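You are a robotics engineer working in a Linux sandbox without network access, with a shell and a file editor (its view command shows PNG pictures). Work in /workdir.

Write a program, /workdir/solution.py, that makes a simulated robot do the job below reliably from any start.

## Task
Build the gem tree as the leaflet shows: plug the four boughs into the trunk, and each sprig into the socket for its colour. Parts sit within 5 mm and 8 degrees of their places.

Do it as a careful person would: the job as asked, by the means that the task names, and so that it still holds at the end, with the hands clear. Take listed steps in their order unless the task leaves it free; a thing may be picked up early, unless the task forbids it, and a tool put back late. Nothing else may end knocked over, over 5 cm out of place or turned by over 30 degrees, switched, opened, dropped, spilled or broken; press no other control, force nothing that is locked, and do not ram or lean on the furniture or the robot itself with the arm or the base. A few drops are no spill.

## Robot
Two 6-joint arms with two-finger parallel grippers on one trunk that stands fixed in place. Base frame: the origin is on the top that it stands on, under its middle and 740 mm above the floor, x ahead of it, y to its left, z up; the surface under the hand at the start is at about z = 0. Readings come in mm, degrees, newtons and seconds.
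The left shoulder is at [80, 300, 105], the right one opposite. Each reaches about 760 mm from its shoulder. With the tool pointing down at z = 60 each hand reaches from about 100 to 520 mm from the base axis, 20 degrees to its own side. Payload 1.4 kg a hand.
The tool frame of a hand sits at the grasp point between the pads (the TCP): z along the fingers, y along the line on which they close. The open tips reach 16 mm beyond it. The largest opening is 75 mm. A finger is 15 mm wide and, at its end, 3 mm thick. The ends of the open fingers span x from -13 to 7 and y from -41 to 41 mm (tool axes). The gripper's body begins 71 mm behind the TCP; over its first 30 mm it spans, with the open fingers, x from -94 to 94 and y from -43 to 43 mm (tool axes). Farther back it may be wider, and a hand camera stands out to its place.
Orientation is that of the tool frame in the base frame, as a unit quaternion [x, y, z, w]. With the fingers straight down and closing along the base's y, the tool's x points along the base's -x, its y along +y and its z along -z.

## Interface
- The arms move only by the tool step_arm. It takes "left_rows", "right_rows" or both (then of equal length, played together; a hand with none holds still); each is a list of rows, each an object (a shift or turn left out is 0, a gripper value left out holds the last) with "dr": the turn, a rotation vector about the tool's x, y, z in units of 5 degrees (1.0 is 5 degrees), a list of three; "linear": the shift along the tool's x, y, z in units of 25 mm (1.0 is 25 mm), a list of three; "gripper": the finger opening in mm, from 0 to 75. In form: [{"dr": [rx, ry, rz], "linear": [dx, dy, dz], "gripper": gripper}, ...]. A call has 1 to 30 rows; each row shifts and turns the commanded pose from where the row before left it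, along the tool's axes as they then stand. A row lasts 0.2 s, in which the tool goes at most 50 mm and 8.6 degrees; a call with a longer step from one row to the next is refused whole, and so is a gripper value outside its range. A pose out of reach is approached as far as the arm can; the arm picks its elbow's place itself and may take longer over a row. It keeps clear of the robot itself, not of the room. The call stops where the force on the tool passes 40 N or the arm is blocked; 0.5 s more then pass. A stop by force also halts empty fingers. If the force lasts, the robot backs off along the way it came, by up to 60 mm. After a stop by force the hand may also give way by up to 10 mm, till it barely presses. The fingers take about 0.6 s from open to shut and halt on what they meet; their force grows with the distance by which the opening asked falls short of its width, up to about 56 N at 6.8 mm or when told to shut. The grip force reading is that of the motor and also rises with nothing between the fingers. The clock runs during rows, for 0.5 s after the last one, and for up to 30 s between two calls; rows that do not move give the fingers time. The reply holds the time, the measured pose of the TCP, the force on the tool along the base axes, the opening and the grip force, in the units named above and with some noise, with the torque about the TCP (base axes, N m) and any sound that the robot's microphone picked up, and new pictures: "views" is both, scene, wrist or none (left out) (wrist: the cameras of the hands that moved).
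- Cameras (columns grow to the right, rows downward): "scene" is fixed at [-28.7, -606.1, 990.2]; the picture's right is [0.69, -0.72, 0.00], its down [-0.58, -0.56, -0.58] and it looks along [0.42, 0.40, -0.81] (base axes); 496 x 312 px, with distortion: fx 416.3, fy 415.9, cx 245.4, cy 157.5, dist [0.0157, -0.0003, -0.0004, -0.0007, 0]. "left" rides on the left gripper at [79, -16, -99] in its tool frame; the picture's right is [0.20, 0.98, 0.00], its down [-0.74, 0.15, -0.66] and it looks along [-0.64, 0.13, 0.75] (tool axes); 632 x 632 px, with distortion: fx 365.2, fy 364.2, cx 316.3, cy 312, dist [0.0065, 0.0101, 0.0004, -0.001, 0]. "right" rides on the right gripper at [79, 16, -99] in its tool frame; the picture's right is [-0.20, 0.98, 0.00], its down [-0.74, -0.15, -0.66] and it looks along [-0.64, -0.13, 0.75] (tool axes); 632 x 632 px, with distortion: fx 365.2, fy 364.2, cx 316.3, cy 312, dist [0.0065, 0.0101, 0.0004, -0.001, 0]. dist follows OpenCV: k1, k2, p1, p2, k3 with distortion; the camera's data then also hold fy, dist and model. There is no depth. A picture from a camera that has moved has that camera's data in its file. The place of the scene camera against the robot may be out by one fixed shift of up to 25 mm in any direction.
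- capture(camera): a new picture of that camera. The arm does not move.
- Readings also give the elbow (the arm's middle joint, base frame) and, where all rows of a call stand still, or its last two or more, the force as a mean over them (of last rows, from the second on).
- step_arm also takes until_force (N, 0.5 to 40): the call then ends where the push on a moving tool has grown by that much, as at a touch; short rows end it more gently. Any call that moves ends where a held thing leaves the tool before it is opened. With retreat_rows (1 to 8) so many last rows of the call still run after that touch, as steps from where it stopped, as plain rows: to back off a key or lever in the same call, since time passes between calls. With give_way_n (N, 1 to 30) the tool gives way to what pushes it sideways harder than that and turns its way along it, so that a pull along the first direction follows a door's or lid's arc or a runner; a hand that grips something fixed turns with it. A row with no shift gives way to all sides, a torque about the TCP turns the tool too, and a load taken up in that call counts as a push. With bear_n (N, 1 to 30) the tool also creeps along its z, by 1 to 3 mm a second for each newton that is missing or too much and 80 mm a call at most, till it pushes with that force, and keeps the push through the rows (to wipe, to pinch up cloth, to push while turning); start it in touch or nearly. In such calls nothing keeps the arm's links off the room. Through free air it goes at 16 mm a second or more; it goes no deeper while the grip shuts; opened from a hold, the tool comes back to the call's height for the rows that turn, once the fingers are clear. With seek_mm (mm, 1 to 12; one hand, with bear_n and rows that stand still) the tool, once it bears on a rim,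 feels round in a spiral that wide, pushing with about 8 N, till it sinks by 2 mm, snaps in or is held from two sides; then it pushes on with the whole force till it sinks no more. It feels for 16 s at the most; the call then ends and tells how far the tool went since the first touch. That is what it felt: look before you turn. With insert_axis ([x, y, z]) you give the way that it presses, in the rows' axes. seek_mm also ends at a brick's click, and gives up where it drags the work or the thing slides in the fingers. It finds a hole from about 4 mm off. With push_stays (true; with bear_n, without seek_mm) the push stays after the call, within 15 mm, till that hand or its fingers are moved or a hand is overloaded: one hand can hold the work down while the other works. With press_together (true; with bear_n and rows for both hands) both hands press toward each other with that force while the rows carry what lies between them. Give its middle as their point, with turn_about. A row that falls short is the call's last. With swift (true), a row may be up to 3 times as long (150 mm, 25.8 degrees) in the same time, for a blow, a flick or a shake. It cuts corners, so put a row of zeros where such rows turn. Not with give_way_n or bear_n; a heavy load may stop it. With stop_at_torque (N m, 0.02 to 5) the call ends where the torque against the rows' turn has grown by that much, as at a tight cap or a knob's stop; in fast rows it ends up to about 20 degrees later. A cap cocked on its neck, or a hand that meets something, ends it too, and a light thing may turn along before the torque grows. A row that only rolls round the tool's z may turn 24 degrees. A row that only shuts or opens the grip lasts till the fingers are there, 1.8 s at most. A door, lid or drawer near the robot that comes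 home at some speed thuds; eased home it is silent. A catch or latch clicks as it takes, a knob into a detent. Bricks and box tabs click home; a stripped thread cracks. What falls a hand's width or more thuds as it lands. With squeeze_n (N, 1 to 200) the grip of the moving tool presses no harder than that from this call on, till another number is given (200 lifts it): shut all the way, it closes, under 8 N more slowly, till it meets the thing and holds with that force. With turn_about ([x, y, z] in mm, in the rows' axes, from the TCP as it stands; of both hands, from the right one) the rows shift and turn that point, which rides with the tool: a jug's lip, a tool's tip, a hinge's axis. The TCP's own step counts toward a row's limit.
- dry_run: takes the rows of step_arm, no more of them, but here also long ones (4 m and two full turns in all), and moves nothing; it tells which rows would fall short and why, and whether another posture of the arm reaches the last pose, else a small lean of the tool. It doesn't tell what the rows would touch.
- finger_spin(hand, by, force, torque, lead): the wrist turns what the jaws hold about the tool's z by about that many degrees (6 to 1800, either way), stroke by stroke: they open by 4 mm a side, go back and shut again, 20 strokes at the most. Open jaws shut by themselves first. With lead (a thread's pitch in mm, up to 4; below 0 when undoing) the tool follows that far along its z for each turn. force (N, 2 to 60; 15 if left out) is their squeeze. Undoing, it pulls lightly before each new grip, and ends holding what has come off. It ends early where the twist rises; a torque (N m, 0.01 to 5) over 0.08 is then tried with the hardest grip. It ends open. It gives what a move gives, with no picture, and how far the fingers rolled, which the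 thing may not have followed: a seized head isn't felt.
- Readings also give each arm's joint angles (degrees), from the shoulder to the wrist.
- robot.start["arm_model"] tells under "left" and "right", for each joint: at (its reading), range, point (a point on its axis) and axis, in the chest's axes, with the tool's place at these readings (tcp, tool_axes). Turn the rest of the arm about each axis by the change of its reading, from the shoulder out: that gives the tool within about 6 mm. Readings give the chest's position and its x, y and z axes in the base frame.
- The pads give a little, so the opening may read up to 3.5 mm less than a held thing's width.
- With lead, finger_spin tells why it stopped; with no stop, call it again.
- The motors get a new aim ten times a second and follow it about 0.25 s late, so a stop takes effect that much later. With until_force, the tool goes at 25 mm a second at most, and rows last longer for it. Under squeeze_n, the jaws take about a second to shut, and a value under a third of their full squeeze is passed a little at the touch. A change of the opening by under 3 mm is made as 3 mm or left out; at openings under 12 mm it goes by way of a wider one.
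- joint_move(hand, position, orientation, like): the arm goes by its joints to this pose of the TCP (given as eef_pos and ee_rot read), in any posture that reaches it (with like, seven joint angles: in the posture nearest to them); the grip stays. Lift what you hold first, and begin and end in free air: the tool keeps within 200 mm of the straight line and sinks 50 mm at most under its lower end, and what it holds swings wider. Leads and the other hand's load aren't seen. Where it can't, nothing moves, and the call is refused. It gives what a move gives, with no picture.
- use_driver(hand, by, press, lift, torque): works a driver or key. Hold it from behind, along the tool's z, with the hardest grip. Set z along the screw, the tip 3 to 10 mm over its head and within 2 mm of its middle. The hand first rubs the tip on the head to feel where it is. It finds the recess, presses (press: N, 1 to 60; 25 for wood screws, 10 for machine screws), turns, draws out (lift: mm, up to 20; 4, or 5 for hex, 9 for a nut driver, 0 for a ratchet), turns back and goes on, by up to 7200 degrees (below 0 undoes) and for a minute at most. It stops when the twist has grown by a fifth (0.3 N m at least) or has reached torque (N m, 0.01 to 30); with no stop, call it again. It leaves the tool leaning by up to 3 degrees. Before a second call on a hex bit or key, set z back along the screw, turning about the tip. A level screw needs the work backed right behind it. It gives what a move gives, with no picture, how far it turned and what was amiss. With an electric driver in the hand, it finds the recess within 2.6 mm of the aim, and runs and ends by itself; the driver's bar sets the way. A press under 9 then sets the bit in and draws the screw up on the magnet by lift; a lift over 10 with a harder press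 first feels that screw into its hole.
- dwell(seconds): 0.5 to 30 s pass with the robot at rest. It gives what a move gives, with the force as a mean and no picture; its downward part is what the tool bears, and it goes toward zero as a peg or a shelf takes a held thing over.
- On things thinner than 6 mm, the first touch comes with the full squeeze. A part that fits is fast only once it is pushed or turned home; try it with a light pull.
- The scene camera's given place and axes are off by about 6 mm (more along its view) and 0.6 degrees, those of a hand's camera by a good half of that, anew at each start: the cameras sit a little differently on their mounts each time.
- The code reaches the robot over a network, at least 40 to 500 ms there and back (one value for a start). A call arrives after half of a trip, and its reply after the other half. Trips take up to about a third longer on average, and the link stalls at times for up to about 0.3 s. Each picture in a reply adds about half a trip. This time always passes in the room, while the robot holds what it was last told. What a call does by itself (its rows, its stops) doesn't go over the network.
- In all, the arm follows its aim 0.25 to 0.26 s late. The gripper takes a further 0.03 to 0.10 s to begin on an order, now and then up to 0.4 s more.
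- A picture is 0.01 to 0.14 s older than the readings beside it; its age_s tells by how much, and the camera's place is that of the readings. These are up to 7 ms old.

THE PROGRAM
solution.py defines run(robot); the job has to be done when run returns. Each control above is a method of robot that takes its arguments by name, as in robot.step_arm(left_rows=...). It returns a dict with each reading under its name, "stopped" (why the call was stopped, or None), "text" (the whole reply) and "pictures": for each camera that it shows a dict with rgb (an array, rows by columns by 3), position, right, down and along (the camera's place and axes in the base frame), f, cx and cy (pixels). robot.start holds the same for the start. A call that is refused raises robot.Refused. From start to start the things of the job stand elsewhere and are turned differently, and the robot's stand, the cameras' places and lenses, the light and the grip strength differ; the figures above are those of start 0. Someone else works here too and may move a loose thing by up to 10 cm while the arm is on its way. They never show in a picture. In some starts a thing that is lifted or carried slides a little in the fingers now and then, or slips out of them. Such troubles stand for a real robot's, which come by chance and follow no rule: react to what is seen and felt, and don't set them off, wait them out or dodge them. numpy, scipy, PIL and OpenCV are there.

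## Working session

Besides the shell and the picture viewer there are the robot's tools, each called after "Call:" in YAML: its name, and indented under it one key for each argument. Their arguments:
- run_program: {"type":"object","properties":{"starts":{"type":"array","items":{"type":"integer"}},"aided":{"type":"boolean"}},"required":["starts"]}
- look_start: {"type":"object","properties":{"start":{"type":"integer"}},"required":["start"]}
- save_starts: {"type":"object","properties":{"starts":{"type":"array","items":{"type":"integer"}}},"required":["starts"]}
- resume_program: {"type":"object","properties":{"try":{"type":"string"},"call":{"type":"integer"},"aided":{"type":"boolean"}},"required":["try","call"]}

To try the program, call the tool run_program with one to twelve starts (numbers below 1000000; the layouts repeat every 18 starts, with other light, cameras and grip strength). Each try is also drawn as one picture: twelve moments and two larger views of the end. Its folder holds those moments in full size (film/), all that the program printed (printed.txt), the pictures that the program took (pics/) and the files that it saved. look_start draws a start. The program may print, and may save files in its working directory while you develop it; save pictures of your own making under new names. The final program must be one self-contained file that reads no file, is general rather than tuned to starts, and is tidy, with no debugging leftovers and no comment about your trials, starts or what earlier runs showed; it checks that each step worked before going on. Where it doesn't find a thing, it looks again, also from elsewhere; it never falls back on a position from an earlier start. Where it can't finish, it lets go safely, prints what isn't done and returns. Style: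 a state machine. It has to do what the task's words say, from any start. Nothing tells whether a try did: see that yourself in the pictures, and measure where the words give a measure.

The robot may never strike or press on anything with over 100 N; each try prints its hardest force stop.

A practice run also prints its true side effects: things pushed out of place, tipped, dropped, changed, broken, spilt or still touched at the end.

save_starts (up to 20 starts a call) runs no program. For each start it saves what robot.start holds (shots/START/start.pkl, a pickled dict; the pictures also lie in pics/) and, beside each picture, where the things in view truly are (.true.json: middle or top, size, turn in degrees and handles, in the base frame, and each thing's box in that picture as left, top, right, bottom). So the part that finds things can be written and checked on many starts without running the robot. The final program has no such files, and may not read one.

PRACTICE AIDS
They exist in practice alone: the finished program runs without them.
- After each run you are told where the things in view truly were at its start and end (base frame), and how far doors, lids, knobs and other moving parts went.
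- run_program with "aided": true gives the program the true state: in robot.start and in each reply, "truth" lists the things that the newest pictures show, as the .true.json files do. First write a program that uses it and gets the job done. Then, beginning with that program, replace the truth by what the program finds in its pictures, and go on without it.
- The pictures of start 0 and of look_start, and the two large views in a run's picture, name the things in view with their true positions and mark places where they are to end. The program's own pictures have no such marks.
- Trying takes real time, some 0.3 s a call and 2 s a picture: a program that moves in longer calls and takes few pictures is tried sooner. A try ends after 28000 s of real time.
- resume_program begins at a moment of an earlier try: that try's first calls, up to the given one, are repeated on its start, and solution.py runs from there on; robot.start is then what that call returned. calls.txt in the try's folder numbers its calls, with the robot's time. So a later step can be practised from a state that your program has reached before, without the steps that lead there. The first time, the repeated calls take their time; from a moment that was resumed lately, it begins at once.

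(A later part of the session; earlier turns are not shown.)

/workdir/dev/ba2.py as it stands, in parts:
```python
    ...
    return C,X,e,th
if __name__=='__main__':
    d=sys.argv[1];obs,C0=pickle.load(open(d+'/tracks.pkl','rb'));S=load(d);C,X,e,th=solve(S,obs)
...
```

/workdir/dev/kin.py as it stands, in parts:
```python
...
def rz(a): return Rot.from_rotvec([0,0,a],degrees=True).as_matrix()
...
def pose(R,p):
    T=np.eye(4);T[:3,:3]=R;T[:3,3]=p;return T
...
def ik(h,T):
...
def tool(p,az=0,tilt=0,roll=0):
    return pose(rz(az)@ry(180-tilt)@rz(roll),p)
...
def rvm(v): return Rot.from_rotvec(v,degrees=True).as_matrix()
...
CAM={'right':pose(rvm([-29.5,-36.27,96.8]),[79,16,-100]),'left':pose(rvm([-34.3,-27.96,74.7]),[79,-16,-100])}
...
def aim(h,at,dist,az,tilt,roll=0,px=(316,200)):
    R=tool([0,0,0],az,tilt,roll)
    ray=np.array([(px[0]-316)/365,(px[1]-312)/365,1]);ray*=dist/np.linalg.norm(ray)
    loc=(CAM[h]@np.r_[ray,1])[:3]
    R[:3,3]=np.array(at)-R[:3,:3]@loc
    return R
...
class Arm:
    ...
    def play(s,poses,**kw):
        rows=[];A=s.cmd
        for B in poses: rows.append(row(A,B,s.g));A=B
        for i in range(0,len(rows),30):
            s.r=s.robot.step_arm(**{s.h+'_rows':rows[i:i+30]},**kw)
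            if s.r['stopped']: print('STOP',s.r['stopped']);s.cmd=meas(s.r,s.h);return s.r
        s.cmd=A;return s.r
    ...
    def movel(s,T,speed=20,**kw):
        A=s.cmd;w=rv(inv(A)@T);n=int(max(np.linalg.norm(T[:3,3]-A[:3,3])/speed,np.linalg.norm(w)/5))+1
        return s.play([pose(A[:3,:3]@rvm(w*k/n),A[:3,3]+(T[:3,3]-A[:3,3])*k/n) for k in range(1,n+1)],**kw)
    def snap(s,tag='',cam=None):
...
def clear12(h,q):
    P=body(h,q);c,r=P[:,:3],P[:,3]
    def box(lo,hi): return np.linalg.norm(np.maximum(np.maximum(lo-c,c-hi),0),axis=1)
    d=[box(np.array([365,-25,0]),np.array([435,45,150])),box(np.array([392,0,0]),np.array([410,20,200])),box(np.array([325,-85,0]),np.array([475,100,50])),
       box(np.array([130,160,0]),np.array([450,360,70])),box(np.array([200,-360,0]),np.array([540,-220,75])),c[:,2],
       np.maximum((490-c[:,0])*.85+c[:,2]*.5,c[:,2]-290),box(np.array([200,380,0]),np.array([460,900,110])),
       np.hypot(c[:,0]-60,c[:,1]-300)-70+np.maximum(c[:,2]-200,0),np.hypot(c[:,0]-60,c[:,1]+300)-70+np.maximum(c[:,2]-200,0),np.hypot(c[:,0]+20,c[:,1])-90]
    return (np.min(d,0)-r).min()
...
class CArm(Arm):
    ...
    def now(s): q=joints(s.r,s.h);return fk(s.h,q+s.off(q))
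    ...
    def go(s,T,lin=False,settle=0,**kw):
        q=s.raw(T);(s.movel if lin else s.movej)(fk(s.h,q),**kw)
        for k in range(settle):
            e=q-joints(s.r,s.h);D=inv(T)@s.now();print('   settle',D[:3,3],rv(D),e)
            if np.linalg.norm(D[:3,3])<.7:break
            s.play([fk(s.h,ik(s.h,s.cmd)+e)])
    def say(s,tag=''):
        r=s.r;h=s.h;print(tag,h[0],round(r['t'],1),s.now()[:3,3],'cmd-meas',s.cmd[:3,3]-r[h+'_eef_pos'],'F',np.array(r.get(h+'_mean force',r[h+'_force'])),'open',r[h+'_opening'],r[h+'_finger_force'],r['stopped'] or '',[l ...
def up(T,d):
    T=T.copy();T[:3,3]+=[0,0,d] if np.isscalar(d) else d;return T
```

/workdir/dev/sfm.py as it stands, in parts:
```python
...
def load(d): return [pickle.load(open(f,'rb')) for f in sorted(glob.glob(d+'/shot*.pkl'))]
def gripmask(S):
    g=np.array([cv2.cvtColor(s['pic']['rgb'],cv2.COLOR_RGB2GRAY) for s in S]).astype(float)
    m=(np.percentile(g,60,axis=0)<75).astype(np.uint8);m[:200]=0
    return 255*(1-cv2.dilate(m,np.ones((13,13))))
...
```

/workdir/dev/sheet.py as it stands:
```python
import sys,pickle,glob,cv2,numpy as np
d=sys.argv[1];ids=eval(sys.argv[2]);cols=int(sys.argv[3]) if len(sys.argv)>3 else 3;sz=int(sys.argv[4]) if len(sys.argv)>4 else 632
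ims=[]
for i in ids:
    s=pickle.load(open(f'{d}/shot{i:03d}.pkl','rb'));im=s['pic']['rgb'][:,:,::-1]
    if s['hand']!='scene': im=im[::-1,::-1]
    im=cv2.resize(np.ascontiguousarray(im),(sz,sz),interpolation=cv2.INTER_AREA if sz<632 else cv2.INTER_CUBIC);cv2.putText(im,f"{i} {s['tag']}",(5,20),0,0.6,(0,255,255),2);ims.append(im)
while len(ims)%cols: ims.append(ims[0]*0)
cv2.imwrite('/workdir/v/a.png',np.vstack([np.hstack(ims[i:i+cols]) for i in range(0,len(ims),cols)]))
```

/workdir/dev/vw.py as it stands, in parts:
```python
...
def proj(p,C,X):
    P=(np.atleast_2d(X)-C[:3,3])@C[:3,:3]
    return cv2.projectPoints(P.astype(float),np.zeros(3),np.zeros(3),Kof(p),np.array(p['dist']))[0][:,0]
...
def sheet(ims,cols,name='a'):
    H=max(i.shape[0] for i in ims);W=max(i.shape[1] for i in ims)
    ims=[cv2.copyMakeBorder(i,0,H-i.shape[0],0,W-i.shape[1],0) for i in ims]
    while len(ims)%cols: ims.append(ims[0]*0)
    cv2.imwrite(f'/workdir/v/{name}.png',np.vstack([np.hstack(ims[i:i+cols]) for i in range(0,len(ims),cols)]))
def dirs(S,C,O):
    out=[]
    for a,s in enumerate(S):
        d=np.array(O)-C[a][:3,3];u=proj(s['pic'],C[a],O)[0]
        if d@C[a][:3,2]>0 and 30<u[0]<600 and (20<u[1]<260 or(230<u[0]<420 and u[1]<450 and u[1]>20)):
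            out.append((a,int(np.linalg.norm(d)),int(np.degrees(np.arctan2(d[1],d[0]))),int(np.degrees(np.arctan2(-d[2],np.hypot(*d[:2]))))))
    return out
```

View /workdir/v/a.png

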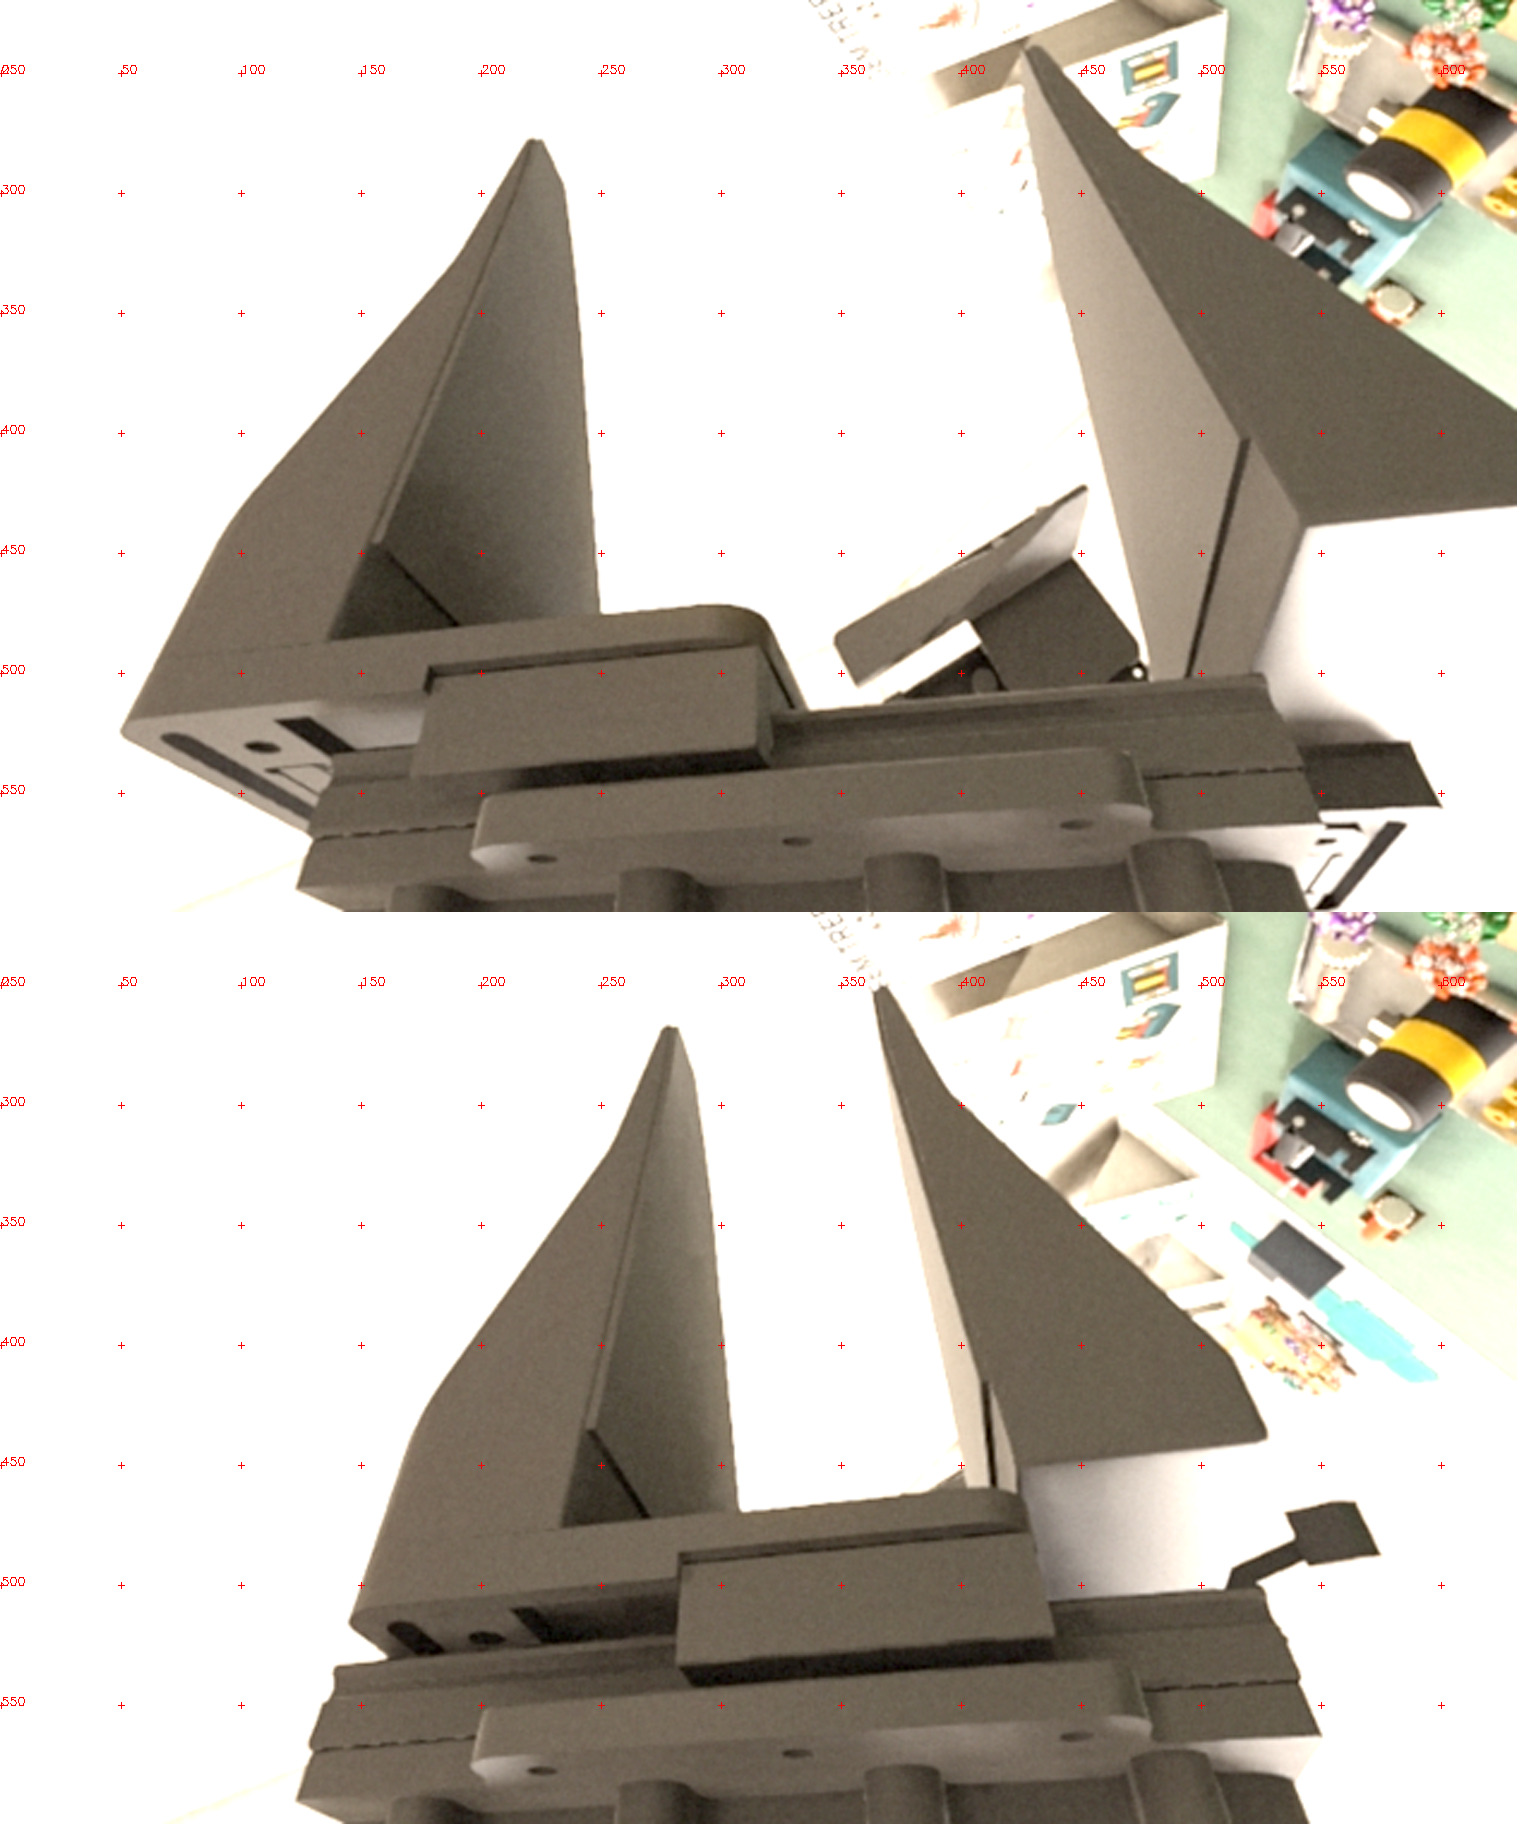

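```bash
cd /workdir/dev; cat > t.py <<'E'
from vw import *
S=load('../runs/004_start12');p=S[20]['pic']
th=pickle.load(open('../runs/005_start12/ba2.pkl','rb'))[3]
pts={'A':[((541,139),(677,1026)),((528,139),(664,1026)),((564,183),(694,1072)),((458,262),(614,1145)),((235,520),(422,1412)),((121,734),(350,1622)),((384,543),(595,1431)),((425,667),(679,1553)),((757,644),(1030,1530))],
'B':[((1022,48),(873,988)),((1037,46),(887,987)),((1125,150),(950,1096)),((1243,437),(984,1381)),((1301,525),(1020,1468))]}
for Cm in (CAM['right'],CAM['right']@pose(rvm(th[21:24]),th[18:21])):
  print(Cm[:3,3])
  for f,s in(('A',-1),('B',1)):
    for a,b in pts[f]:
        u=np.array([[a[0]/2.4-.5,a[1]/2.4+219.5],[b[0]/2.4-.5,(b[1]-912)/2.4+219.5]])
        o=least_squares(lambda x:(proj(p,Cm,[x+[0,s*37.6,0],x+[0,s*15,0]])-u).ravel(),np.zeros(3));print(f,o.x,o.fun)
E
python3 t.py
```

```text
[  79.   16. -100.]
A [ 5.53  2.4  14.98] [-0.05 -0.28  0.05  0.27]
A [ 6.08  0.45 14.77] [-0.05 -0.27  0.05  0.26]
A [-4.3   2.56 15.69] [-0.05 -0.28  0.05  0.27]
A [  5.55  -4.36 -11.94] [-0.15 -0.93  0.14  0.91]
A [  1.7  -23.08 -47.03] [ 0.08  0.64 -0.08 -0.63]
A [  3.67 -21.85 -69.39] [-0.02 -0.24  0.02  0.23]
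A [  4.44  -1.21 -53.68] [ 0.01  0.08 -0.01 -0.08]
A [  7.74   9.37 -67.99] [-0.03 -0.34  0.03  0.33]
A [  5.03  38.   -67.5 ] [-0.03 -0.31  0.03  0.3 ]
B [ 5.3   3.43 16.87] [ 0.07  0.37 -0.07 -0.38]
B [ 5.42  5.54 16.4 ] [ 0.1   0.54 -0.1  -0.55]
B [ 2.99 10.93 -8.5 ] [ 0.21  1.31 -0.21 -1.34]
B [  6.22   6.92 -54.02] [ 0.07  0.65 -0.08 -0.67]
B [  5.06   8.4  -62.01] [ 0.08  0.82 -0.08 -0.86]
[ 78.13  12.87 -99.86]
A [ 4.72 -0.89 15.  ] [-0.02 -0.13  0.02  0.13]
A [ 5.28 -2.83 14.8 ] [-0.02 -0.12  0.02  0.12]
A [-5.11 -0.78 15.7 ] [-0.02 -0.14  0.02  0.14]
A [  4.84  -7.66 -11.92] [-0.12 -0.76  0.12  0.74]
A [  1.19 -26.41 -46.99] [ 0.11  0.82 -0.1  -0.8 ]
A [  3.21 -25.18 -69.32] [-0.   -0.04  0.    0.04]
A [  3.8   -4.58 -53.64] [ 0.03  0.27 -0.03 -0.27]
A [  7.06   5.98 -67.95] [-0.01 -0.12  0.01  0.12]
A [  4.16  34.56 -67.48] [-0.01 -0.09  0.01  0.09]
B [ 4.17  0.13 16.9 ] [ 0.04  0.22 -0.04 -0.23]
B [ 4.28  2.24 16.43] [ 0.07  0.39 -0.07 -0.4 ]
B [ 1.86  7.57 -8.49] [ 0.18  1.14 -0.19 -1.17]
B [  5.18   3.51 -54.01] [ 0.05  0.44 -0.05 -0.46]
B [  4.03   4.97 -62.01] [ 0.06  0.61 -0.06 -0.64]
```

```bash
cd /workdir; cat > dev/e4.py <<'E'
def run(robot):
    th=pickle.load(open('/workdir/runs/005_start12/ba2.pkl','rb'))[3]
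    R=CArm(robot,'right',th);L=CArm(robot,'left',th)
    R.go(tool([380,-295,200],0,25),1);L.go(tool([380,295,200],0,25),1)
    R.go(tool([330,-295,300],0,55),1)
    # sprig
    G=tool([340.9,259.2,48],0,28);L.g=54
    L.go(up(G,70),settle=3);L.snap('over')
    L.go(G,1,settle=3);L.snap('at');L.say()
    L.g=0;L.play([L.cmd]*6,squeeze_n=20);L.say('shut');L.snap('shut')
    for k in range(8):
        L.movel(up(L.cmd,4));L.say('lift')
    L.snap('lifted')
    L.go(tool([330,200,200],0,28),1);L.snap()
    L.go(tool([300,40,290],-30,45),settle=2);L.snap()
    c=L.now()[:3,3]
    R.go(aim('right',c-[0,0,20],200,75,65,0,(316,180)));R.snap('sprig')
    R.go(aim('right',c-[0,0,20],150,75,72,0,(316,130)));R.snap('sprig')
    R.go(aim('right',c-[0,0,20],200,75,65,0,(316,180)))
    R.go(tool([330,-295,300],0,55));L.go(tool([330,200,200],0,28))
    L.go(up(G,40),settle=3);L.snap('back')
    for k in range(12):
        L.movel(up(L.cmd,-4));L.say('down')
    L.snap('down');L.g=54;L.play([L.cmd]*4);L.snap('open');L.go(up(G,100),1)
    L.go(tool([330,295,300],0,55))
    # bough
    G=tool([396,-255,42],87,30);R.g=30
    R.go(up(G,130));R.go(up(G,60),1,settle=2);R.snap('over')
    R.go(G,1,settle=3);R.snap('at');R.say()
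    R.g=0;R.play([R.cmd]*6,squeeze_n=45);R.say('shut');R.snap('shut')
    for k in range(8):
        R.movel(up(R.cmd,4));R.say('lift')
    R.snap('lifted');R.go(up(G,130),1);R.snap()
    R.go(tool([300,-100,260],50,45));R.snap();c=R.now()[:3,3]
    for az,t in((-70,65),(-95,65),(-70,45)):
        L.go(aim('left',c-[0,0,15],200,az,t,0,(316,160)));L.snap('bough')
    L.go(tool([330,295,300],0,55))
    R.go(up(G,130));R.go(up(G,36),1,settle=3);R.snap('back')
    for k in range(11):
        R.movel(up(R.cmd,-4));R.say('down')
    R.snap('down');R.g=30;R.play([R.cmd]*4);R.snap('open');R.go(up(G,100),1)
E
cat > dev/t.py <<'E'
from kin import *
for h,T in (('left',tool([300,40,290],-30,45)),('right',aim('right',[300,40,270],200,75,65,0,(316,180))),('right',aim('right',[300,40,270],150,75,72,0,(316,130))),('right',tool([396,-255,42],87,30)),('right',tool([396,-255,172],87,30)),('right',tool([300,-100,260],50,45)),*[('left',aim('left',[300,-100,245],200,az,t,0,(316,160))) for az,t in((-70,65),(-95,65),(-70,45))]):
    q=ik(h,T);print(h,T[:3,3],q,None if q is None else clear12(h,q))
E
cd dev; python3 t.py; cd ..; cat dev/kin.py dev/e4.py > solution.py
```

```text
left [300.  40. 290.] [ 52.7   -3.69  77.84  63.16 105.84  16.48] 107.60635112115949
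right [281.85 -32.68 314.03] [ 36.67 -17.4   96.54  41.59  55.8  -18.48] 127.35562783370597
right [300.26   8.91 323.98] [ 39.84 -13.75  98.27  27.15  56.8  -12.28] 124.37481453607572
right [ 396. -255.   42.] [  0.    15.66 105.92  56.68  60.05 -86.53] -18.0
right [ 396. -255.  172.] [  0.    14.11  78.    86.16  60.05 -86.53] 81.57179676972436
right [ 300. -100.  260.] [ 35.95 -16.24  95.81  56.3   80.12 -10.03] 133.89342166927977
left [277.74 -29.24 298.5 ] [ 49.92 -12.65  98.17  30.89  71.87  -8.78] 114.77048227599448
left [309.73 -26.46 298.5 ] [ 36.72   3.17  79.89  48.51  39.56 -34.37] 103.63190083322765
left [285.53 -50.63 320.62] [ 53.97  15.21  48.32  72.61  78.74 -11.49] 131.61028741933114
```

```bash
cd /workdir; sed -i "s/c-\[0,0,20\],200,75,65/c-[0,0,20],260,85,70/; s/c-\[0,0,20\],150,75,72,0,(316,130)/c-[0,0,20],225,85,80,0,(316,130)/; s/c-\[0,0,15\],200,az,t/c-[0,0,15],250,az,t/; s/((-70,65),(-95,65),(-70,45))/((-70,75),(-95,75),(-70,55))/; s/tool(\[300,40,290\],-30,45)/tool([300,40,290],-15,45)/; s/tool(\[300,-100,260\],50,45)/tool([300,-100,260],20,45)/" dev/e4.py; cat dev/kin.py dev/e4.py > solution.py
```

```text
(no output)
```

Call:
run_program:
  starts: [12]

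```text
start 12: the program ran to its end; ended at 132 s after 105 calls; force stops 0; side effects: none; picture: runs/006_start12/film.png
truly, at the start (base frame, mm): copper trunk on its stone middle [401.0, 10.0, 100.0], turned -91.0 degrees; long copper bough middle [247.0, -283.0, 36.0], turned -93.0 degrees; long copper bough middle [410.0, -290.0, 36.0], turned -93.0 degrees; short copper bough middle [328.0, -289.0, 37.0], turned 87.0 degrees; short copper bough middle [492.0, -296.0, 37.0], turned 87.0 degrees; yellow citrine sprig middle [291.0, 259.0, 36.0], turned -87.0 degrees; purple amethyst sprig middle [169.0, 252.0, 36.0], turned -87.0 degrees; green aventurine sprig middle [352.0, 263.0, 36.0], turned -87.0 degrees; green aventurine sprig middle [234.0, 196.0, 36.0], turned -87.0 degrees; purple amethyst sprig middle [409.0, 327.0, 36.0], turned -87.0 degrees; green aventurine sprig middle [227.0, 316.0, 36.0], turned -87.0 degrees; green aventurine sprig middle [295.0, 200.0, 36.0], turned -87.0 degrees; red garnet sprig middle [413.0, 267.0, 36.0], turned -87.0 degrees; orange carnelian sprig middle [173.0, 192.0, 36.0], turned -87.0 degrees; orange carnelian sprig middle [348.0, 323.0, 36.0], turned -87.0 degrees; red garnet sprig middle [230.0, 256.0, 36.0], turned -87.0 degrees
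truly, at the end (base frame, mm): copper trunk on its stone middle [401.0, 10.0, 100.0], turned -91.0 degrees; long copper bough middle [246.0, -283.0, 36.0], turned -93.0 degrees; long copper bough middle [417.0, -294.0, 40.0], turned -102.0 degrees; short copper bough middle [328.0, -288.0, 37.0], turned 87.0 degrees; short copper bough middle [492.0, -296.0, 37.0], turned 87.0 degrees; yellow citrine sprig middle [291.0, 259.0, 36.0], turned -87.0 degrees; purple amethyst sprig middle [169.0, 252.0, 36.0], turned -87.0 degrees; green aventurine sprig middle [353.0, 263.0, 36.0], turned -86.0 degrees; green aventurine sprig middle [234.0, 196.0, 36.0], turned -87.0 degrees; purple amethyst sprig middle [409.0, 327.0, 36.0], turned -87.0 degrees; green aventurine sprig middle [227.0, 316.0, 36.0], turned -87.0 degrees; green aventurine sprig middle [295.0, 200.0, 36.0], turned -87.0 degrees; red garnet sprig middle [413.0, 267.0, 36.0], turned -87.0 degrees; orange carnelian sprig middle [173.0, 192.0, 36.0], turned -87.0 degrees; orange carnelian sprig middle [348.0, 323.0, 36.0], turned -87.0 degrees; red garnet sprig middle [230.0, 256.0, 36.0], turned -87.0 degrees
] q [  0.6  14.6 101.7  58.7  60.6 -85.9] F [ 0.4  0.4 -0.5]
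shot 16  right 90.6 err [1.56 2.08 1.76] [-0.33 -0.07  0.13] q [  0.5  13.3  78.3  83.5  60.6 -86. ] F [-0.7 -0.8 -2.3]
shot 17  right 95.6 err [ 3.25 -1.16  1.6 ] [ 0.21  1.22 -0.5 ] q [ 47.2 -14.4  93.4  56.8 109.2  20.1] F [-0.5 -0.3  0.3]
shot 18 bough left 100.0 err [ 0.38  1.09 -1.3 ] [-0.34  0.58 -0.39] q [ 43.3 -31.9 121.9  14.   65.   -9.6] F [ 0.3 -0.2  0.3]
shot 19 bough left 102.8 err [ 0.91 -2.72  1.11] [-0.37  0.04  0.01] q [ 24.8  -9.1 102.5  31.1  25.  -37.5] F [-1.5 -0.6 -1.3]
shot 20 bough left 105.7 err [4.17 1.96 4.69] [0.46 0.15 0.02] q [ 48.9  -9.4  82.4  51.1  72.7 -14.9] F [ 0.8 -0.6  0.5]
   settle [-0.59  0.13 -1.99] [0.06 0.53 0.22] [-0.18  0.14  0.37 -0.34 -0.55 -0.45]
   settle [-0.82  0.76 -0.22] [-0.18 -0.04 -0.14] [-0.08  0.04  0.07 -0.24  0.05  0.15]
   settle [ 0.2  -0.25  0.46] [-0.13 -0.04 -0.25] [ 0.02 -0.16  0.07 -0.04  0.05  0.35]
shot 21 back right 116.9 err [-1.17 -0.06 -2.25] [-0.15  0.4  -0.21] q [  0.4  13.2  99.4  62.1  60.6 -86.3] F [-0.8 -0.8  0.4]
down r 117.8 [ 396.88 -255.54   75.23] cmd-meas [-0.5   0.42 -3.93] F [-0.4 -0.5  0.1] open 8.0 50.0  []
down r 118.6 [ 396.24 -255.54   71.65] cmd-meas [ 0.2   0.32 -4.23] F [0.1 0.4 0.1] open 8.0 50.8  []
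down r 119.4 [ 397.46 -256.14   67.73] cmd-meas [-0.8   1.12 -4.03] F [-0.4  0.9 -0.3] open 8.0 50.0  []
down r 120.2 [ 396.94 -256.14   63.32] cmd-meas [-0.6   0.72 -3.73] F [-0.2 -0.9 -0.2] open 8.0 49.4  []
down r 121.0 [ 396.62 -256.44   61.13] cmd-meas [-0.4   1.22 -5.93] F [ 0.5 -0.2  2.8] open 8.0 50.0  []
down r 121.8 [ 396.43 -256.43   60.7 ] cmd-meas [-0.4   1.12 -9.73] F [-0.5 -0.6  4.5] open 8.0 49.3  []
down r 122.5 [ 396.57 -254.99   61.06] cmd-meas [ -0.    -0.18 -13.43] F [ 0.6 -1.7  7.6] open 8.0 50.1  []
down r 123.3 [ 395.73 -255.28   59.98] cmd-meas [  0.1    0.12 -17.13] F [-0.9 -2.3  9.4] open 8.0 49.9  []
down r 124.1 [ 396.16 -254.74   60.19] cmd-meas [  0.1    0.12 -20.43] F [-0.2 -3.1 11.8] open 8.0 50.7  []
down r 124.9 [ 396.   -255.31   59.56] cmd-meas [  0.4   -0.08 -24.13] F [-2.3 -2.5 12.3] open 8.0 50.3  []
down r 125.7 [ 395.89 -255.03   59.22] cmd-meas [  0.3   -0.08 -27.93] F [-2.2 -3.1 15.1] open 8.0 50.4  []
shot 22 down right 126.7 err [-14.14  -1.46 -24.05] [ 1.08 -1.11  0.1 ] q [ -0.2  13.1 104.2  56.4  59.2 -86. ] F [-2.2 -2.9 14.1]
shot 23 open right 129.8 err [-14.75  -1.79 -25.87] [ 1.28 -1.11  0.22] q [ -0.4  12.9 104.   56.6  59.  -86. ] F [ 0.6 -1.5  0. ]
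```

```bash
cd /workdir; grep -v "^shot\|settle" runs/006_start12/printed.txt | head -34| cut -c1-150; python3 dev/sheet.py runs/006_start12 "[2,4,7,8,13,15,18,19]" 4 480
```

```text
 l 13.4 [340.6  258.99  47.73] cmd-meas [-1.12 -0.01 -3.54] F [ 0.09 -0.05  0.66] open 54.0 0.1  []
shut l 16.0 [340.51 259.79  46.8 ] cmd-meas [-1.02 -0.41 -3.04] F [-0.21 -0.08  0.85] open 40.8 18.5  []
lift l 17.9 [340.28 260.41  47.13] cmd-meas [-1.12 -0.81  0.76] F [ 0.1  0.3 -0.1] open 40.8 18.2  []
lift l 18.9 [340.14 259.07  48.26] cmd-meas [-0.62 -0.01  3.56] F [ 0.4 -0.6  0. ] open 40.8 18.5  []
lift l 19.7 [340.26 259.55  50.5 ] cmd-meas [-0.92 -0.31  5.36] F [-0.3  0.1 -1.7] open 40.8 18.0  []
lift l 20.5 [340.34 259.82  54.38] cmd-meas [-1.02 -0.91  5.76] F [ 1.1  0.6 -0.9] open 40.8 18.4  []
lift l 21.3 [339.92 260.11  58.21] cmd-meas [-0.62 -0.71  5.76] F [-0.6  0.2 -0.3] open 40.8 18.1  []
lift l 22.1 [339.34 259.99  62.04] cmd-meas [-0.02 -1.21  5.56] F [ 0.7 -0.5 -1.6] open 40.8 18.5  []
lift l 22.9 [336.73 260.71  65.33] cmd-meas [ 2.68 -1.51  6.66] F [-0.2 -0.2 -1.8] open 40.8 18.3  []
lift l 23.7 [337.6  260.28  69.18] cmd-meas [ 1.78 -1.51  6.56] F [-0.3  0.  -0.5] open 40.8 18.1  []
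down l 49.8 [339.59 260.52  83.77] cmd-meas [ 2.   -0.4   0.88] F [ 1.5 -0.7  0.1] open 40.8 18.1  []
down l 50.6 [340.14 260.36  80.69] cmd-meas [ 1.9  -0.7  -0.02] F [ 1.9 -0.1  0.3] open 40.8 17.8  []
down l 51.4 [340.34 260.32  77.92] cmd-meas [ 1.1  -0.6  -1.62] F [-0.5  0.3  0.6] open 40.8 18.5  []
down l 52.2 [341.19 260.26  75.  ] cmd-meas [ 0.3  -0.5  -2.72] F [ 0.8 -0.6  0.6] open 40.8 17.9  []
down l 53.0 [340.75 260.26  71.25] cmd-meas [ 0.6  -0.4  -3.52] F [ 0.4 -0.5 -0.1] open 40.8 18.3  []
down l 53.8 [340.78 259.54  66.89] cmd-meas [ 0.5   0.4  -2.62] F [0.  0.6 1.2] open 40.8 17.9  []
down l 54.6 [340.61 260.07  62.84] cmd-meas [ 0.6  -0.1  -2.62] F [0.1 0.3 1.4] open 40.8 18.6  []
down l 55.4 [340.22 260.14  58.35] cmd-meas [ 0.9  -0.1  -2.42] F [-0.3 -0.9  0.4] open 40.8 18.0  []
down l 56.1 [339.96 260.18  54.75] cmd-meas [ 1.2  -0.   -2.62] F [-0.3  0.  -0.9] open 40.8 18.3  []
down l 57.0 [340.34 260.11  50.97] cmd-meas [ 1.   -0.   -2.62] F [-0.1 -0.6 -0.1] open 40.8 18.2  []
down l 57.8 [340.34 259.61  47.5 ] cmd-meas [ 0.9   0.3  -3.22] F [ 0.   0.  -0.2] open 40.8 18.7  []
down l 58.6 [340.69 259.55  46.52] cmd-meas [ 0.6   0.1  -6.12] F [-0.7  0.7  4.1] open 40.8 18.2  []
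 r 77.3 [ 396.2  -254.63   41.67] cmd-meas [-2.62 -0.38 -5.32] F [-0.28 -0.1   0.37] open 30.4 0.0  []
shut r 79.3 [ 397.79 -254.35   41.37] cmd-meas [-4.62 -0.58 -5.22] F [0.26 0.07 1.3 ] open 8.0 50.2  []
lift r 81.2 [ 397.79 -254.35   41.37] cmd-meas [-4.52 -0.28 -1.42] F [-1.5  0.2  0.9] open 8.0 49.8  []
lift r 82.0 [ 397.62 -254.35   42.33] cmd-meas [-3.72 -0.28  2.28] F [-0.4  0.4 -1.4] open 8.0 49.6  []
lift r 82.8 [ 397.17 -254.35   44.82] cmd-meas [-3.72 -0.28  3.88] F [-0.4 -0.5 -2.2] open 8.0 49.9  []
lift r 83.6 [ 397.11 -254.35   47.33] cmd-meas [-3.42 -0.28  5.28] F [-0.3  1.  -1.7] open 8.0 49.8  []
lift r 84.3 [ 397.15 -254.35   50.27] cmd-meas [-3.42 -0.48  6.28] F [ 0.6  0.1 -1.3] open 8.0 50.2  []
lift r 85.1 [ 397.33 -254.35   52.38] cmd-meas [-3.52 -0.18  8.08] F [ 1.2 -0.1 -2.3] open 8.0 50.3  []
lift r 85.9 [ 397.08 -254.35   56.33] cmd-meas [-3.52 -0.28  8.18] F [ 0.8 -0.1 -2.1] open 8.0 49.5  []
lift r 86.7 [ 397.06 -254.35   59.99] cmd-meas [-3.32  0.02  8.48] F [-0.2  0.2 -2.3] open 8.0 50.0  []
down r 117.8 [ 396.88 -255.54   75.23] cmd-meas [-0.5   0.42 -3.93] F [-0.4 -0.5  0.1] open 8.0 50.0  []
down r 118.6 [ 396.24 -255.54   71.65] cmd-meas [ 0.2   0.32 -4.23] F [0.1 0.4 0.1] open 8.0 50.8  []
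```

View /workdir/v/a.png

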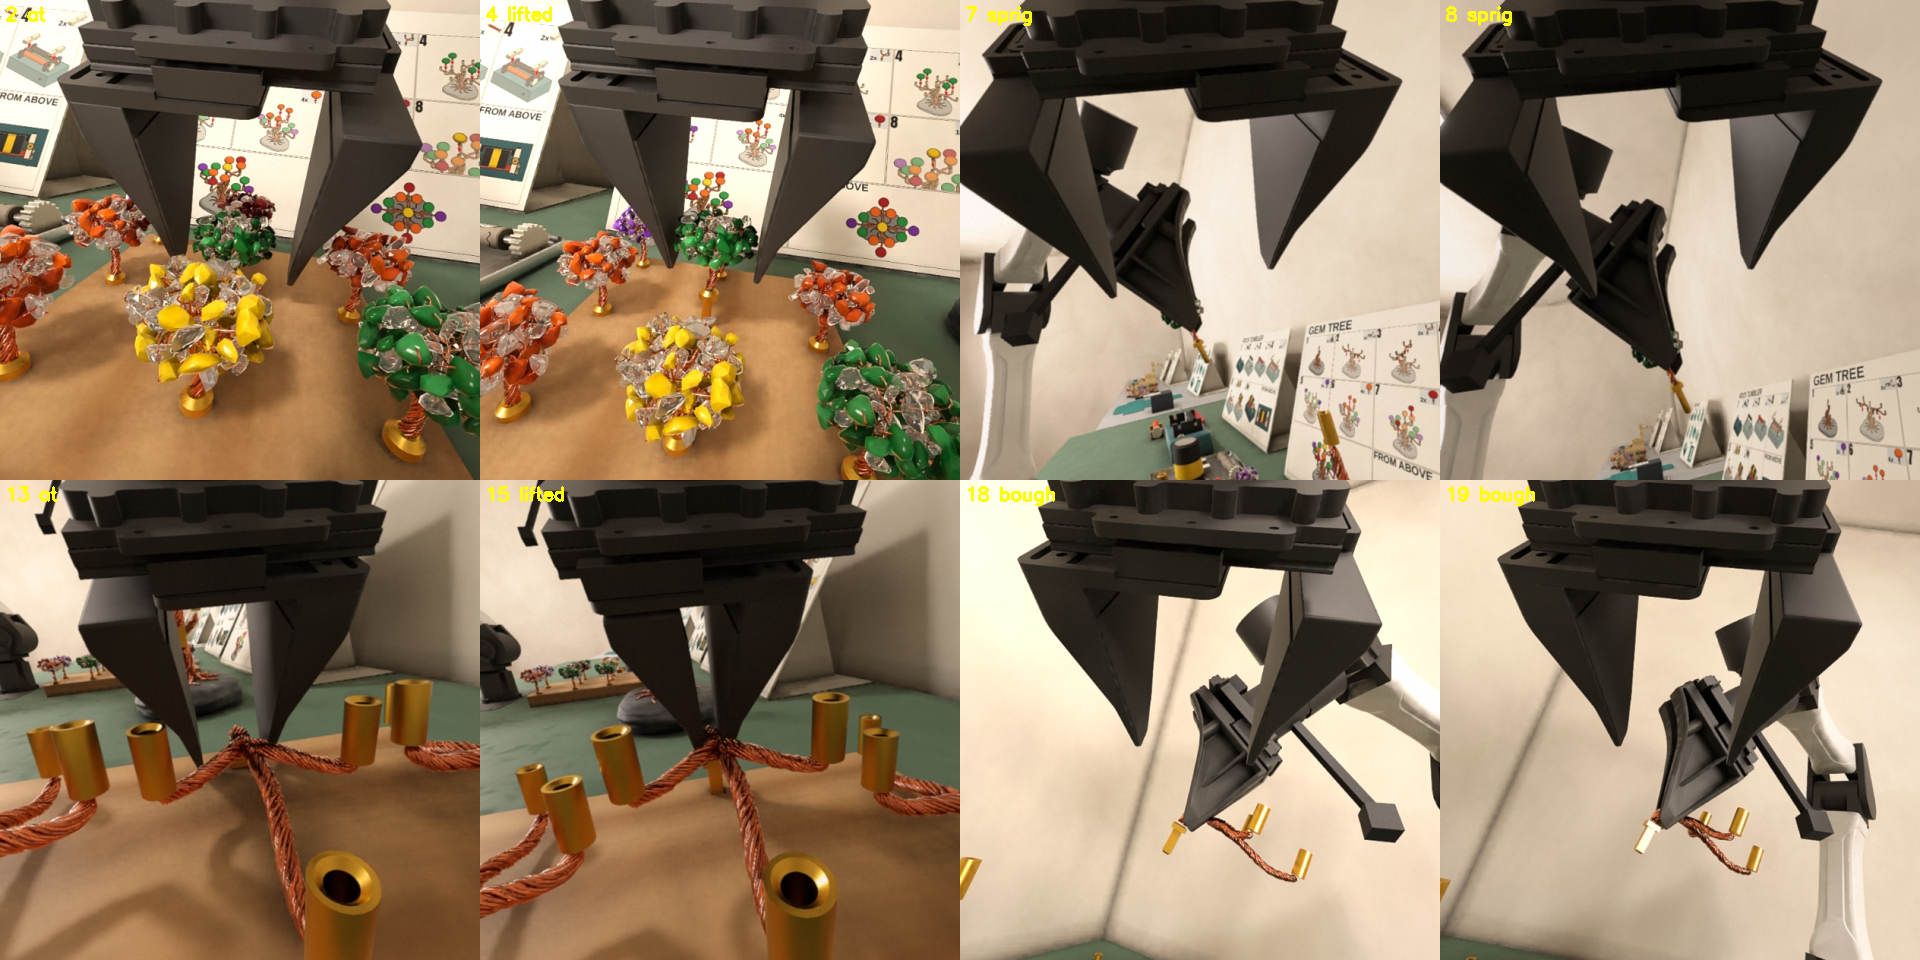

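```bash
cd /workdir/dev; cat > t.py <<'E'
from vw import *
S=load('../runs/006_start12')
def crop(i,x,y,w,k):
    im=S[i-1]['pic']['rgb'][::-1,::-1,::-1][y-w:y+w,x-w:x+w];return cv2.resize(im,None,fx=k,fy=k,interpolation=cv2.INTER_CUBIC)
sheet([crop(6,312,350,78,4),crop(8,300,490,78,4),crop(17,310,380,78,4),crop(18,300,460,78,4),crop(19,310,460,78,4),crop(22,310,380,78,4)],3)
E
python3 t.py
```

```text
(no output)
```

View /workdir/v/a.png

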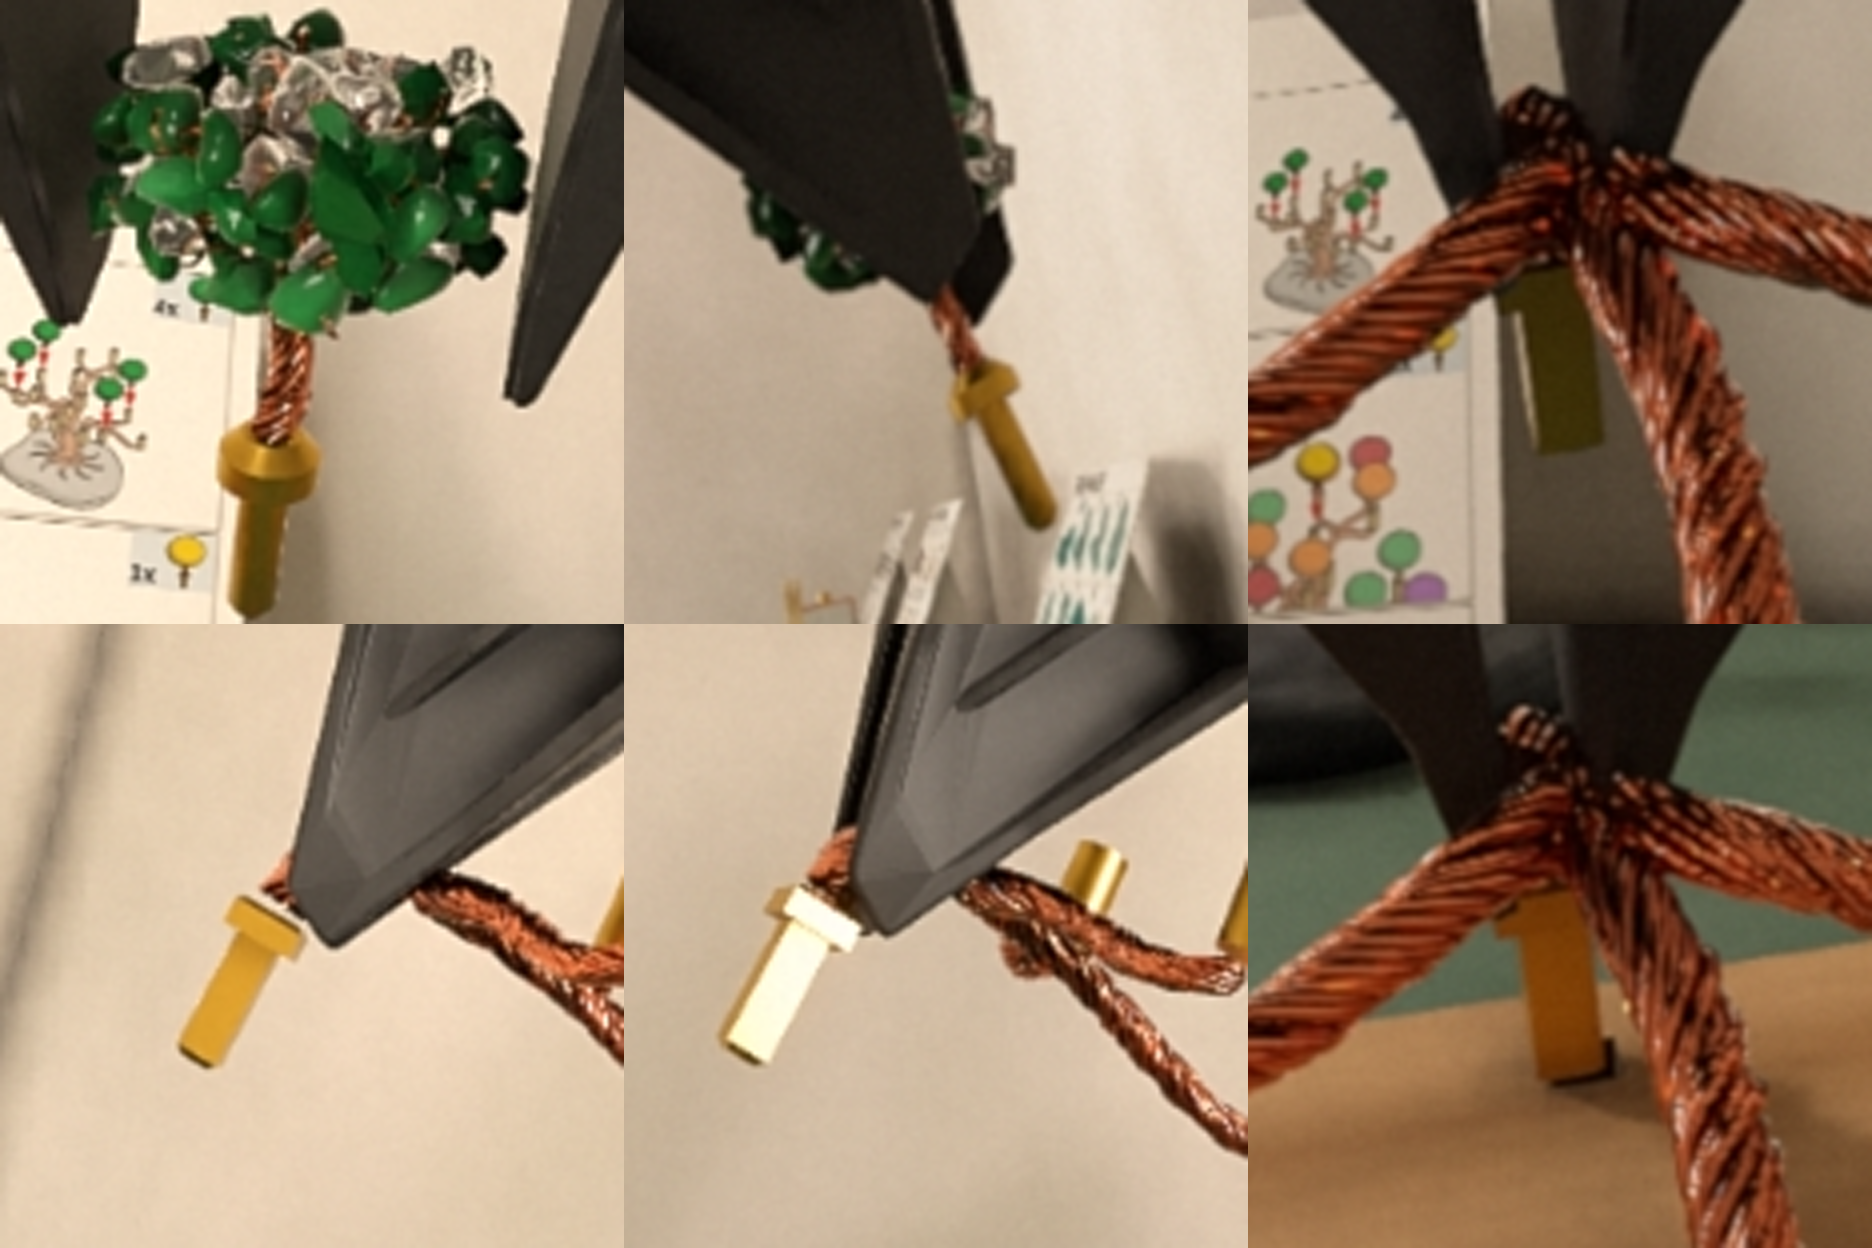

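```bash
cd /workdir/dev; cat > carve.py <<'E'
from vw import *
d='../runs/005_start12';S=load(d);C=pickle.load(open(d+'/ba2.pkl','rb'))[0]
masks={h:gripmask([s for s in S if s['hand']==h]) for h in('left','right')}
def maps(s):
    l=np.log(cv2.GaussianBlur(s['pic']['rgb'].astype(np.float32),(0,0),1.2)+6);u=l[...,0]-l[...,1]-.1;v=l[...,1]-l[...,2]-.12
    cop=(u>.4);br=v>.8;wood=(u>.12)&(v>.22)
    return cop,br,wood,masks[s['hand']]>0
MP=[maps(s) for s in S]
def carve(T,lo,hi,step,I,f):
    g=np.stack(np.meshgrid(*[np.arange(a,b,step) for a,b in zip(lo,hi)],indexing='ij'),-1);X=g.reshape(-1,3)@T[:3,:3].T+T[:3,3];acc=np.zeros(len(X));n=acc+1e-3
    for a in I:
        P=(X-C[a][:3,3])@C[a][:3,:3];x=P[:,:2]/np.maximum(P[:,2:],1);r2=np.minimum((x**2).sum(1,keepdims=True),2);u=np.round(x*(1+.0065*r2+.0101*r2**2)*[365.2,364.2]+[316.3,312]).astype(int)
        k=(u>=0).all(1)&(u<632).all(1);u=np.clip(u,0,631);k&=MP[a][3][u[:,1],u[:,0]]
        acc+=k*f(MP[a])[u[:,1],u[:,0]];n+=k
    return (acc/n*(n>4)).reshape(g.shape[:3])
def show(V,lo,hi,step,ax,k):
    keep=[i for i in range(3) if i!=ax];im=np.clip((V.max(ax).T[::-1]-.5)*510,0,255).astype(np.uint8)
    im=cv2.cvtColor(cv2.resize(im,None,fx=k*step,fy=k*step,interpolation=cv2.INTER_LINEAR),cv2.COLOR_GRAY2BGR)
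    for a in range(-200,300,10):
        x=int((a-lo[keep[0]]+step/2)*k);y=im.shape[0]-int((a-lo[keep[1]]+step/2)*k)
        for b in range(-200,300,10): cv2.circle(im,(x,im.shape[0]-int((b-lo[keep[1]]+step/2)*k)),1,(0,0,255),-1)
        cv2.putText(im,str(a),(x-8,10),0,.33,(0,255,255));cv2.putText(im,str(a),(0,y+3),0,.33,(0,255,255))
    return im
if __name__=='__main__':
    ims=[]
    for T in (pose(rz(-93),[233.5,-232.4,20]),pose(rz(87),[311.2,-330.9,20])):
        lo,hi=(-12,-42,-5),(112,42,58);I=[a for a in range(46) if np.linalg.norm(C[a][:3,3]-T[:3,3])<280]
        V=carve(T,lo,hi,1,I,lambda m:m[0]|m[1]);ims.append(np.vstack([show(V,lo,hi,1,2,4),show(V[:,36:49],lo,hi,1,1,4),show(V[:,45:],lo,hi,1,1,4)]))
    T=pose(rz(-91),[391,13,-2.5]);lo,hi=(-45,-45,20),(45,45,205);I=[x[0] for x in dirs(S,C,[391,13,110]) if x[1]<280]
    V=carve(T,lo,hi,1,I,lambda m:m[0]|m[1]);ims+=[show(V,lo,hi,1,1,4),show(V,lo,hi,1,0,4)]
    sheet(ims,4)
E
time python3 carve.py
```

```text
real	0m11.959s
user	0m19.871s
sys	0m1.063s
```

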